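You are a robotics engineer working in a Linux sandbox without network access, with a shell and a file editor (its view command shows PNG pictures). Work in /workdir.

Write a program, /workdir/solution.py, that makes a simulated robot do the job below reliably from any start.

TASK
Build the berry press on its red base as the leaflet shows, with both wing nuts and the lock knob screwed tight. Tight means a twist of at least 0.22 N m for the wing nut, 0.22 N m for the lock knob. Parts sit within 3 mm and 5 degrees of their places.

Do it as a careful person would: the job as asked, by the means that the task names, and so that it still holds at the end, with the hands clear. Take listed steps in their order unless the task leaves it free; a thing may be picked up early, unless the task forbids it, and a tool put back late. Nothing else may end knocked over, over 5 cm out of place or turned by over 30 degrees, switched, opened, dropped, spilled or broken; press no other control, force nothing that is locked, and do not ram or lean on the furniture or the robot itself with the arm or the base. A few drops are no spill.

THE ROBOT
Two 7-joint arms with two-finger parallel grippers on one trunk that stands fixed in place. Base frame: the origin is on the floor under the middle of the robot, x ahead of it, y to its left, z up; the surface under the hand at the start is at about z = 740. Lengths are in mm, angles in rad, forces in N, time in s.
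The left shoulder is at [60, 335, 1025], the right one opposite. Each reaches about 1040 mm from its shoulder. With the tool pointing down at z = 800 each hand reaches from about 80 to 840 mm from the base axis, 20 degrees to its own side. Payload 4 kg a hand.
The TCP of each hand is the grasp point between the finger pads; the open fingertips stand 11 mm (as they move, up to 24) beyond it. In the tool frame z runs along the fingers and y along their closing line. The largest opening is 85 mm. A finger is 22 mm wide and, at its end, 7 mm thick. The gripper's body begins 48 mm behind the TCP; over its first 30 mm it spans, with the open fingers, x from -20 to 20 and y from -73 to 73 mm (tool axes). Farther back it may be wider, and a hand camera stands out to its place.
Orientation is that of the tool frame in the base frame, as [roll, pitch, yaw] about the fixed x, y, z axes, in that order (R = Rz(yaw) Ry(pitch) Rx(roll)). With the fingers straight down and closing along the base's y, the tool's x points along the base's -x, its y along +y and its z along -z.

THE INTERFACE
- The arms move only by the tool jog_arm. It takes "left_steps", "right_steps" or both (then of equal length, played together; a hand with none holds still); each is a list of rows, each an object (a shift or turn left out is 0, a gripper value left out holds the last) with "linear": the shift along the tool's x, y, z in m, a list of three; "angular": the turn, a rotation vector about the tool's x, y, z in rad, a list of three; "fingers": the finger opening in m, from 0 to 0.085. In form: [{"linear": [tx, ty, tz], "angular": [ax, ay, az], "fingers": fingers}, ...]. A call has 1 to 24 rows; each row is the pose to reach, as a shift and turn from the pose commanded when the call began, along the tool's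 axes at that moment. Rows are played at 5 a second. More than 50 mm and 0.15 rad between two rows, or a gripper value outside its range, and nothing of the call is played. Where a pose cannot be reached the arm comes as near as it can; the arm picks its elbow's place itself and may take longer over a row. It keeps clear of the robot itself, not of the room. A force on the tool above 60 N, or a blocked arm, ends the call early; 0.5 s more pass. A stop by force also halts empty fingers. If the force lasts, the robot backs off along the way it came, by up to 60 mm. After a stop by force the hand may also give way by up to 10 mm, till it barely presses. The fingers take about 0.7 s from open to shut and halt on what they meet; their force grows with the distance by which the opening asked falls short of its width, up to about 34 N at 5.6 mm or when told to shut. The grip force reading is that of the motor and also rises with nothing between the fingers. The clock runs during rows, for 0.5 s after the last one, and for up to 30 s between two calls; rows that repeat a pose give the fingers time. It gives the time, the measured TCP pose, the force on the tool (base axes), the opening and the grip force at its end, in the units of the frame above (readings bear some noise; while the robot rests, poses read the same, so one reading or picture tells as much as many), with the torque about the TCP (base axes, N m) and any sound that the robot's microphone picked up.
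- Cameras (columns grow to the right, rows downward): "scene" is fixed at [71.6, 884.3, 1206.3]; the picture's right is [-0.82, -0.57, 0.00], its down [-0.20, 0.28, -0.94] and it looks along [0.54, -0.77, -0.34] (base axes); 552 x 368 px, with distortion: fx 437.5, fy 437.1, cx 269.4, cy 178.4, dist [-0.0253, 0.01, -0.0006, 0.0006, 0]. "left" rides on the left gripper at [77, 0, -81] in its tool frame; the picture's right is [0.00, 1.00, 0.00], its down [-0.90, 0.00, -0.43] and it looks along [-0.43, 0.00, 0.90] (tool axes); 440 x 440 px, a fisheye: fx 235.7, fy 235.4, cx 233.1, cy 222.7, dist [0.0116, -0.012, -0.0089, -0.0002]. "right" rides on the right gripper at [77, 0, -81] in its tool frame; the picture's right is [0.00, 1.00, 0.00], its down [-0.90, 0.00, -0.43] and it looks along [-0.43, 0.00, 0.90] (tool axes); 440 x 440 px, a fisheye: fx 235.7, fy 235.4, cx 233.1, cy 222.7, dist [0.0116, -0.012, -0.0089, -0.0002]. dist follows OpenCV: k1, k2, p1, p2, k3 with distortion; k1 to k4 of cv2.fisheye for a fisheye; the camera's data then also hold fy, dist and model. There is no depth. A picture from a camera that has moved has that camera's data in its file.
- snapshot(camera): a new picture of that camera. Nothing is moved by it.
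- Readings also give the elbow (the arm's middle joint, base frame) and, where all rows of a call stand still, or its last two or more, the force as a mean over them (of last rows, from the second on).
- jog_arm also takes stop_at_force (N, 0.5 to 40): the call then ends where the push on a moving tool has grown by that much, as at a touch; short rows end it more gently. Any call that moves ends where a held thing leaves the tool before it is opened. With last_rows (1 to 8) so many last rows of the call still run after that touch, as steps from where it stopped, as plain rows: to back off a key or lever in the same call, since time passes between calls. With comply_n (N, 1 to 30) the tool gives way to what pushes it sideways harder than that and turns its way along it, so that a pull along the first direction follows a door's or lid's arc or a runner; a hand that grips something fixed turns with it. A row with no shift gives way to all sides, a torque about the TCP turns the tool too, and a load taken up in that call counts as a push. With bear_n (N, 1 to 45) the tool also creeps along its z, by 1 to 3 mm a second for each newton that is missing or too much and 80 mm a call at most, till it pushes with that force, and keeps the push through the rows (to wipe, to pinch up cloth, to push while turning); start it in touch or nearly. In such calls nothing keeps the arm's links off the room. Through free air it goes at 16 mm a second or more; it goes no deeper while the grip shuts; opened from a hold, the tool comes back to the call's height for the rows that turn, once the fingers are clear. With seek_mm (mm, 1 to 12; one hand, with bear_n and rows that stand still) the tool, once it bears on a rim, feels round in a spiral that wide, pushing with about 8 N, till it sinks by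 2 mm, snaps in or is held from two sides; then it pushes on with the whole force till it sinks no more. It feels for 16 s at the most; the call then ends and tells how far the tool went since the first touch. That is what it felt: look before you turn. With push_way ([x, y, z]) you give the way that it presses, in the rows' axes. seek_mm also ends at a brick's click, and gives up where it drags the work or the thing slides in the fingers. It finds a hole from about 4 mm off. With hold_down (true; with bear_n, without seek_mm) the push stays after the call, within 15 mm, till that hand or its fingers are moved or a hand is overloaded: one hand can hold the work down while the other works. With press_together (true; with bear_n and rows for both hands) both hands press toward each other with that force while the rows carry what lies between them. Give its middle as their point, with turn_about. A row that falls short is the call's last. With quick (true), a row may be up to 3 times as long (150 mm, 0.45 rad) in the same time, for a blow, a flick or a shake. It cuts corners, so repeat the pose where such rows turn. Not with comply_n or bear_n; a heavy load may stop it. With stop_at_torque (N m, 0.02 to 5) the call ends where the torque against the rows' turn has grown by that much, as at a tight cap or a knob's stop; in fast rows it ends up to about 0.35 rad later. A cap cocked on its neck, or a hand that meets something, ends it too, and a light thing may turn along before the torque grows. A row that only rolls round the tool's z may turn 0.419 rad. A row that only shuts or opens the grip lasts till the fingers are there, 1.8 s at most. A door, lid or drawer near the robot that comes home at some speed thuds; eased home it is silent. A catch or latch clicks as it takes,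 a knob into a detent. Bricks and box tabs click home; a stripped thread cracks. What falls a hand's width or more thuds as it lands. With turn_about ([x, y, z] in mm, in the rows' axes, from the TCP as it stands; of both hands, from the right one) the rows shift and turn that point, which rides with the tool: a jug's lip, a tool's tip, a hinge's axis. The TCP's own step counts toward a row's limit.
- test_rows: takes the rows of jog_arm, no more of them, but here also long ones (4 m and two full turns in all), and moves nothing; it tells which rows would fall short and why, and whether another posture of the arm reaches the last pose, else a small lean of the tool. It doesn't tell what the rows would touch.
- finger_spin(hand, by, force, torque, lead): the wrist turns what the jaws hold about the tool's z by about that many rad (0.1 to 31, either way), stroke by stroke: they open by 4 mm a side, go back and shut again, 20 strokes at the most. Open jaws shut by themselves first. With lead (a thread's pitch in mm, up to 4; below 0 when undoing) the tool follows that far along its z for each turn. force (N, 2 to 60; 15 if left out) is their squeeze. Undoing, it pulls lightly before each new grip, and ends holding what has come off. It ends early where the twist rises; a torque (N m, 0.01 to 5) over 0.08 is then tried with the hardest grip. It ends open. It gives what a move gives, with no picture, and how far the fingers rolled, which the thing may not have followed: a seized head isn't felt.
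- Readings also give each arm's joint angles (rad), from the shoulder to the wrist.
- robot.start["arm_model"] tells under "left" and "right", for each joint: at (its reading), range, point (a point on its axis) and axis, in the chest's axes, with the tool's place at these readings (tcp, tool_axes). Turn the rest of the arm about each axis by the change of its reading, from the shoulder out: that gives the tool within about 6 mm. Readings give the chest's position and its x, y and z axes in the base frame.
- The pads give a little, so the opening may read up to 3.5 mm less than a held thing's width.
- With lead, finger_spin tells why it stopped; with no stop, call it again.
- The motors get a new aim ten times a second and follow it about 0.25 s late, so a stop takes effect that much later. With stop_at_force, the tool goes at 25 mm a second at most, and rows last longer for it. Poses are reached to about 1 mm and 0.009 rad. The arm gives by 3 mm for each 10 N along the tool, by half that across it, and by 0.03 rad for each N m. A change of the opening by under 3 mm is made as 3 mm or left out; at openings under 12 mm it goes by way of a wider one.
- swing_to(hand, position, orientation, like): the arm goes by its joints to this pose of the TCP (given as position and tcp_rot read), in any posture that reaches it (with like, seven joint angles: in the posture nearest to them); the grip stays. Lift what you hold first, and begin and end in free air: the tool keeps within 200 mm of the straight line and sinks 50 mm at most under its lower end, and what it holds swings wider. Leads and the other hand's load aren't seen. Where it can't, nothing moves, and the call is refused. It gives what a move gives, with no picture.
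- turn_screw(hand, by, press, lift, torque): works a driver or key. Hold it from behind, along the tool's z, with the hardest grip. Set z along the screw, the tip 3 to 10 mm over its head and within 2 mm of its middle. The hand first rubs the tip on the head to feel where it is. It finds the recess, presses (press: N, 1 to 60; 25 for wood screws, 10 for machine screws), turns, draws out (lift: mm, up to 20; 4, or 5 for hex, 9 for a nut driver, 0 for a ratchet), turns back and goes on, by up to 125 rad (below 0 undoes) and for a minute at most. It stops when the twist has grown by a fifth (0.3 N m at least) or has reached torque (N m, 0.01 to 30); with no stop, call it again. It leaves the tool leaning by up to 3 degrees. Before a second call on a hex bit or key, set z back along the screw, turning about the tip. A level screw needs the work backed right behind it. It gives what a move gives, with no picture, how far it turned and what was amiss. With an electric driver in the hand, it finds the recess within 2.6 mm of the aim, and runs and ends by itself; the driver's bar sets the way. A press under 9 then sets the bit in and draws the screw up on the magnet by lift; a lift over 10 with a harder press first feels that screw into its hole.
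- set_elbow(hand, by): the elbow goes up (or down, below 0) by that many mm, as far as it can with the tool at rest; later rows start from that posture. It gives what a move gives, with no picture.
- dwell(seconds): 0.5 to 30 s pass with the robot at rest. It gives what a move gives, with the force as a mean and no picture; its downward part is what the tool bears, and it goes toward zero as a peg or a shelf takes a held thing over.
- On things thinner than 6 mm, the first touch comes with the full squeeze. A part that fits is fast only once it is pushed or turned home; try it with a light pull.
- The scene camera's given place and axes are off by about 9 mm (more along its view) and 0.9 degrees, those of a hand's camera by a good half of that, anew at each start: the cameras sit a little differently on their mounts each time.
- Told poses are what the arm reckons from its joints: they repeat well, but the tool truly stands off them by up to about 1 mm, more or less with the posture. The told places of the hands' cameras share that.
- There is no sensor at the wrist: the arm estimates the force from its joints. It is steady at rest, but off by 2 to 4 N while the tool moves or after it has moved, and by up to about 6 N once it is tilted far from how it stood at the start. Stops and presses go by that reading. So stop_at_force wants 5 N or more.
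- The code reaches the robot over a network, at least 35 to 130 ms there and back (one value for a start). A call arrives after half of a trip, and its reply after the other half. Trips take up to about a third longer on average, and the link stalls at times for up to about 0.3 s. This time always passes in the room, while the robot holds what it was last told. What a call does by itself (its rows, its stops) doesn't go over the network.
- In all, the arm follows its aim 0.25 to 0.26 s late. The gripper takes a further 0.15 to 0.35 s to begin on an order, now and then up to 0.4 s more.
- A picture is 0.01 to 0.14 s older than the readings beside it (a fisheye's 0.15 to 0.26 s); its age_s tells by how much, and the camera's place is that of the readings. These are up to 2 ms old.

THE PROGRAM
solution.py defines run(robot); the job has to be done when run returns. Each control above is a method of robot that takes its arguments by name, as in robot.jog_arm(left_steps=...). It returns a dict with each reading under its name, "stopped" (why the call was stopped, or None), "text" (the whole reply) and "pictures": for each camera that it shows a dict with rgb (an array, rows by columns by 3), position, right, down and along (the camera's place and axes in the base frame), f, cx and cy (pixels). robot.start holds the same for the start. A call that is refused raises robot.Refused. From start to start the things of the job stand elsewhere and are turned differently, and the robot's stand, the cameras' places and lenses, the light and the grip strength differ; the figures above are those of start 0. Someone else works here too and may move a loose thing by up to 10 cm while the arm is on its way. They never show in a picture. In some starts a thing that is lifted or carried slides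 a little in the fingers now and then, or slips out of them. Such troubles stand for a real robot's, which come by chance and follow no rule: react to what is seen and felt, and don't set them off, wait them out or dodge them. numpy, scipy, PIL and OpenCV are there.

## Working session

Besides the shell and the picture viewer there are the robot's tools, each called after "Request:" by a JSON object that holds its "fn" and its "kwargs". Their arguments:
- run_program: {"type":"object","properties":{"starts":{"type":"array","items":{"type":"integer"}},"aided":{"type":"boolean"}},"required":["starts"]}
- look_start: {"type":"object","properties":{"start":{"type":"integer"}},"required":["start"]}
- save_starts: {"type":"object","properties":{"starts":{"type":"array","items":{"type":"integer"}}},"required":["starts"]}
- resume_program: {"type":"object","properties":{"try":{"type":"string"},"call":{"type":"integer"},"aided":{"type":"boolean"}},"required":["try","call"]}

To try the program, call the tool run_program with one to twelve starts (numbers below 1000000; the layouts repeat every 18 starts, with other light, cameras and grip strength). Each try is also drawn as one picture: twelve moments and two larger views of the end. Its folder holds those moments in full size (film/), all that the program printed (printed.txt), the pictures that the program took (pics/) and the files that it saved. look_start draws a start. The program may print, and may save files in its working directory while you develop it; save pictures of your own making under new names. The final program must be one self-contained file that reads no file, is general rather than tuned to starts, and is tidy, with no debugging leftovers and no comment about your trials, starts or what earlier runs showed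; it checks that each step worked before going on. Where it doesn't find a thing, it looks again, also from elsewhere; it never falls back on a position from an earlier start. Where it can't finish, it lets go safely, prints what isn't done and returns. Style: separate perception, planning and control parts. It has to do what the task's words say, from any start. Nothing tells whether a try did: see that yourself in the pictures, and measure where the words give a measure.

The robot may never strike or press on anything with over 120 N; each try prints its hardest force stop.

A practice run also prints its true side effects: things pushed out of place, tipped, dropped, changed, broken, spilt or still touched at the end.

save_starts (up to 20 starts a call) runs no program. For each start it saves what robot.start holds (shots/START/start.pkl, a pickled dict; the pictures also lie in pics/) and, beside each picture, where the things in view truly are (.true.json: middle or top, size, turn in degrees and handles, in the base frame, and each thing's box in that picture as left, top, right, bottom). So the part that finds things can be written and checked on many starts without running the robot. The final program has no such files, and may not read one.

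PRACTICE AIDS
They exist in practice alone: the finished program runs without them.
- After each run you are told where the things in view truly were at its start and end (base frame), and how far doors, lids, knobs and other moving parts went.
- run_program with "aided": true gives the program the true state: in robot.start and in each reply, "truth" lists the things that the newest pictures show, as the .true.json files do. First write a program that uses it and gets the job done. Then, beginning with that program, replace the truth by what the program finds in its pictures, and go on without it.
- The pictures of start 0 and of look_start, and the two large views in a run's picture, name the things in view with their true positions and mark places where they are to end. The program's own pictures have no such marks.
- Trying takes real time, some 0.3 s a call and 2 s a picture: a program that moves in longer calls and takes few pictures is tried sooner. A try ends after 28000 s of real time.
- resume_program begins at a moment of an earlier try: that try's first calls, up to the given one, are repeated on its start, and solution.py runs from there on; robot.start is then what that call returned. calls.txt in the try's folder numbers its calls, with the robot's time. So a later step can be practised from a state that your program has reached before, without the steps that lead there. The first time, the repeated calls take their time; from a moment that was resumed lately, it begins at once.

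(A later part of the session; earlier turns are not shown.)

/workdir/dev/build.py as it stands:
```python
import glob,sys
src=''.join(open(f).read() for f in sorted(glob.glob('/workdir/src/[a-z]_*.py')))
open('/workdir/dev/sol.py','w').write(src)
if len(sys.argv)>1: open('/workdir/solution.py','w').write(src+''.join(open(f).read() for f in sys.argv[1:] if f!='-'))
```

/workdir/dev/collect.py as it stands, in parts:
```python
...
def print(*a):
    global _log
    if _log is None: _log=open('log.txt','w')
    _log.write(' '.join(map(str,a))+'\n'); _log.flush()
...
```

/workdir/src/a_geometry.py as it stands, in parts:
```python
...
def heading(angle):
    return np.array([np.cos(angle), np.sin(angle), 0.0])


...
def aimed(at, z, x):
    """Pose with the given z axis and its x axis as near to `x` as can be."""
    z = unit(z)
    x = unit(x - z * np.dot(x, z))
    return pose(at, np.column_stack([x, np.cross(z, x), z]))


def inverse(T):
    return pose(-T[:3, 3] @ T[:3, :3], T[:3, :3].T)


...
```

Request:
{"fn": "run_program", "kwargs": {"starts": [4055,4047,4050]}}

```text
start 4055: the program ran to its end; ended at 1115 s after 726 calls; force stops 0; side effects: none; picture: runs/028_start4055/film.png
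truly, at the start (base frame, mm): berry press base middle [574.0, -16.0, 849.0], turned 177.0 degrees; oak stave middle [699.0, 173.0, 746.0], turned 40.0 degrees; oak stave middle [744.0, 42.0, 746.0], turned 18.0 degrees; oak stave middle [632.0, 448.0, 746.0], turned -83.0 degrees; oak stave middle [876.0, 248.0, 746.0], turned 27.0 degrees; oak stave middle [583.0, 330.0, 760.0], turned 36.0 degrees; oak stave middle [723.0, 117.0, 746.0], turned -119.0 degrees; oak stave middle [618.0, 182.0, 746.0], turned 83.0 degrees; oak stave middle [746.0, -102.0, 746.0], turned 146.0 degrees; basket hoop middle [497.0, 269.0, 751.0], turned 171.0 degrees; sieve sleeve middle [762.0, -242.0, 802.0], turned 116.0 degrees; wooden plunger middle [666.0, -468.0, 804.0], turned -99.0 degrees; press crossbar middle [449.0, -275.0, 799.0], turned -82.0 degrees; press handle middle [631.0, -214.0, 749.0], turned -108.0 degrees; wing nut middle [655.0, -336.0, 749.0], turned 16.0 degrees; wing nut middle [536.0, -332.0, 749.0], turned 149.0 degrees
truly, at the end (base frame, mm): berry press base middle [574.0, -16.0, 849.0], turned 177.0 degrees; oak stave middle [699.0, 173.0, 746.0], turned 40.0 degrees; oak stave middle [576.0, 29.0, 837.0], turned 87.0 degrees; oak stave middle [632.0, 448.0, 746.0], turned -83.0 degrees; oak stave middle [876.0, 248.0, 746.0], turned 27.0 degrees; oak stave middle [586.0, -27.0, 813.0], turned 177.0 degrees; oak stave middle [584.0, -26.0, 800.0], turned -3.0 degrees; oak stave middle [618.0, 182.0, 746.0], turned 83.0 degrees; oak stave middle [571.0, -85.0, 837.0], turned 87.0 degrees; basket hoop middle [497.0, 269.0, 751.0], turned 171.0 degrees; sieve sleeve middle [762.0, -242.0, 802.0], turned 116.0 degrees; wooden plunger middle [666.0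, -468.0, 804.0], turned -99.0 degrees; press crossbar middle [449.0, -275.0, 799.0], turned -82.0 degrees; press handle middle [631.0, -214.0, 749.0], turned -108.0 degrees; wing nut middle [655.0, -336.0, 749.0], turned 16.0 degrees; wing nut middle [536.0, -332.0, 749.0], turned 149.0 degrees
W36 T70 | seek 19>-5/-5 n1 t0 | dab 19>13/13 n15 t0 | seek 19>-5/-5 n1 t0 | dab 19>13/13 n21 t0 | W36 T1 | dab 24>13/14 n19 t0 | seek 25>23/25 n1 t2 | dab 25>13/13 n23 t0 | seek 25>22/23 n1 t3 | dab 23>13/13 n15 t1 | seek 23>-2/1 n1 t2 | W36 T61 | seek 24>18/18 n1 t2 | dab 20>14/13 n3 t0 | seek 26>-0/0 n1 t13 | W36 T60 | dab 23>13/11 n7 t14 | seek 22>20/20 n1 t0 | dab 19>13/13 n11 t0 | seek 19>5/5 n1 t0 | dab 20>19/23 n13 t3 | seek 23>-2/-2 n1 t0 | W36 T22 | seek 34>32/35 n1 t4 | dab 26>13/10 n3 t5 | seek 17>10/11 n1 t0 | dab 16>13/13 n3 t0
CRASH ))
    ~~~~~~^^^^^^^^^^^^^^^^^^^^^^^^^^^^
  File "solution.py", line 1015, in settle
    T, off = laid_level(thing)
             ~~~~~~~~~~^^^^^^^
  File "solution.py", line 1010, in laid_level
    return min(level_poses(thing), key=lambda pair: pair[1])
ValueError: min() iterable argument is empty

stave is not seated | stave has swung in hand | stave is not seated | 1114s

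start 4047: the program ran to its end; ended at 764 s after 513 calls; force stops 0; side effects: none; picture: runs/028_start4047/film.png
truly, at the start (base frame, mm): berry press base middle [613.0, 20.0, 849.0], turned -90.0 degrees; oak stave middle [711.0, 462.0, 746.0], turned 139.0 degrees; oak stave middle [804.0, 191.0, 746.0], turned -74.0 degrees; oak stave middle [556.0, 41.0, 746.0], turned -15.0 degrees; oak stave middle [647.0, 165.0, 746.0], turned 114.0 degrees; oak stave middle [496.0, 378.0, 746.0], turned 14.0 degrees; oak stave middle [603.0, 420.0, 746.0], turned 30.0 degrees; oak stave middle [419.0, 138.0, 746.0], turned 172.0 degrees; oak stave middle [729.0, 182.0, 797.0], turned -162.0 degrees; basket hoop middle [520.0, 270.0, 751.0], turned -90.0 degrees; sieve sleeve middle [893.0, -283.0, 802.0], turned -77.0 degrees; wooden plunger middle [704.0, -441.0, 804.0], turned 69.0 degrees; press crossbar middle [496.0, -387.0, 794.0], turned -76.0 degrees; press handle middle [714.0, -205.0, 749.0], turned 127.0 degrees; wing nut middle [777.0, 68.0, 749.0], turned 49.0 degrees; wing nut middle [627.0, -315.0, 749.0], turned -54.0 degrees
truly, at the end (base frame, mm): berry press base middle [614.0, 20.0, 849.0], turned -90.0 degrees; oak stave middle [711.0, 462.0, 746.0], turned 139.0 degrees; oak stave middle [804.0, 191.0, 746.0], turned -74.0 degrees; oak stave middle [556.0, 41.0, 746.0], turned -15.0 degrees; oak stave middle [585.0, -20.0, 837.0], turned 45.0 degrees; oak stave middle [625.0, 77.0, 838.0], turned -90.0 degrees; oak stave middle [603.0, 420.0, 746.0], turned 30.0 degrees; oak stave middle [665.0, -20.0, 837.0], turned -45.0 degrees; oak stave middle [665.0, 60.0, 837.0], turned -135.0 degrees; basket hoop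 middle [520.0, 270.0, 751.0], turned -90.0 degrees; sieve sleeve middle [893.0, -283.0, 802.0], turned -77.0 degrees; wooden plunger middle [704.0, -441.0, 804.0], turned 69.0 degrees; press crossbar middle [496.0, -387.0, 794.0], turned -76.0 degrees; press handle middle [714.0, -205.0, 749.0], turned 127.0 degrees; wing nut middle [777.0, 68.0, 749.0], turned 49.0 degrees; wing nut middle [627.0, -315.0, 749.0], turned -54.0 degrees
W12 T20 | seek 24>1/1 n1 t0 | dab 24>14/14 n11 t0 | seek 24>0/1 n1 t0 | dab 24>14/14 n5 t0 | seek 25>0/-1 n1 t11 | dab 24>23/23 n3 t0 | W36 T81 | dab 24>15/15 n13 t0 | seek 24>0/0 n1 t0 | dab 23>8/8 n5 t0 | seek 24>-1/-0 n1 t0 | dab 23>14/14 n11 t0 | seek 24>-0/-0 n1 t0 | W36 T70 | seek 25>0/1 n1 t0 | dab 25>14/14 n3 t0 | seek 24>2/2 n1 t0 | dab 25>15/15 n7 t0 | seek 25>2/1 n1 t0 | W36 T52 | dab 21>20/23 n3 t7 | seek 24>0/1 n1 t0 | dab 24>12/12 n11 t4 | seek 24>4/4 n1 t0
 | 764s

start 4050: the program ran to its end; ended at 997 s after 596 calls; force stops 0; side effects: none; picture: runs/028_start4050/film.png
truly, at the start (base frame, mm): berry press base middle [619.0, 11.0, 849.0], turned -88.0 degrees; oak stave middle [621.0, 185.0, 746.0], turned 109.0 degrees; oak stave middle [579.0, 440.0, 746.0], turned 46.0 degrees; oak stave middle [458.0, 89.0, 746.0], turned -40.0 degrees; oak stave middle [780.0, 59.0, 746.0], turned 141.0 degrees; oak stave middle [660.0, 477.0, 797.0], turned -85.0 degrees; oak stave middle [728.0, 405.0, 751.0], turned -90.0 degrees; oak stave middle [823.0, 216.0, 746.0], turned 47.0 degrees; oak stave middle [888.0, 408.0, 746.0], turned -43.0 degrees; basket hoop middle [514.0, 274.0, 751.0], turned -76.0 degrees; sieve sleeve middle [767.0, -182.0, 802.0], turned 173.0 degrees; wooden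 plunger middle [833.0, -310.0, 804.0], turned -80.0 degrees; press crossbar middle [516.0, -372.0, 789.0], turned 71.0 degrees; press handle middle [628.0, -238.0, 749.0], turned -82.0 degrees; wing nut middle [725.0, -383.0, 749.0], turned 160.0 degrees; wing nut middle [755.0, -456.0, 749.0], turned 52.0 degrees
truly, at the end (base frame, mm): berry press base middle [618.0, 12.0, 849.0], turned -88.0 degrees; oak stave middle [621.0, 185.0, 746.0], turned 109.0 degrees; oak stave middle [579.0, 440.0, 746.0], turned 46.0 degrees; oak stave middle [573.0, 10.0, 837.0], turned 2.0 degrees; oak stave middle [669.0, 53.0, 837.0], turned 45.0 degrees; oak stave middle [631.0, -45.0, 837.0], turned -89.0 degrees; oak stave middle [731.0, 413.0, 746.0], turned 64.0 degrees; oak stave middle [823.0, 216.0, 746.0], turned 47.0 degrees; oak stave middle [629.0, 69.0, 837.0], turned -88.0 degrees; basket hoop middle [514.0, 274.0, 751.0], turned -76.0 degrees; sieve sleeve middle [767.0, -182.0, 802.0], turned 173.0 degrees; wooden plunger middle [833.0, -310.0, 804.0], turned -80.0 degrees; press crossbar middle [516.0, -372.0, 789.0], turned 71.0 degrees; press handle middle [628.0, -238.0, 749.0], turned -82.0 degrees; wing nut middle [725.0, -383.0, 749.0], turned 160.0 degrees; wing nut middle [755.0, -456.0, 749.0], turned 52.0 degrees
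W36 T52 | seek 24>21/21 n1 t4 | dab 20>20/24 n32 t4 | seek 24>21/22 n1 t3 | seek 24>21/21 n1 t0 | dab 21>13/13 n15 t0 | W36 T70 | dab 24>13/13 n7 t0 | seek 25>-1/0 n1 t3 | dab 24>14/14 n11 t0 | seek 24>1/1 n1 t0 | dab 23>13/13 n5 t0 | seek 23>-2/-1 n1 t0 | W36 T20 | seek 24>21/23 n1 t4 | dab 22>12/14 n25 t0 | seek 24>20/23 n1 t6 | seek 24>22/24 n1 t5 | dab 24>15/15 n7 t0 | W36 T63 | dab 15>14/13 n3 t0 | seek 15>9/13 n1 t12 | seek 25>20/24 n1 t8 | dab 24>13/13 n23 t0 | seek 24>20/20 n1 t3
stave did not come up | 996s
```

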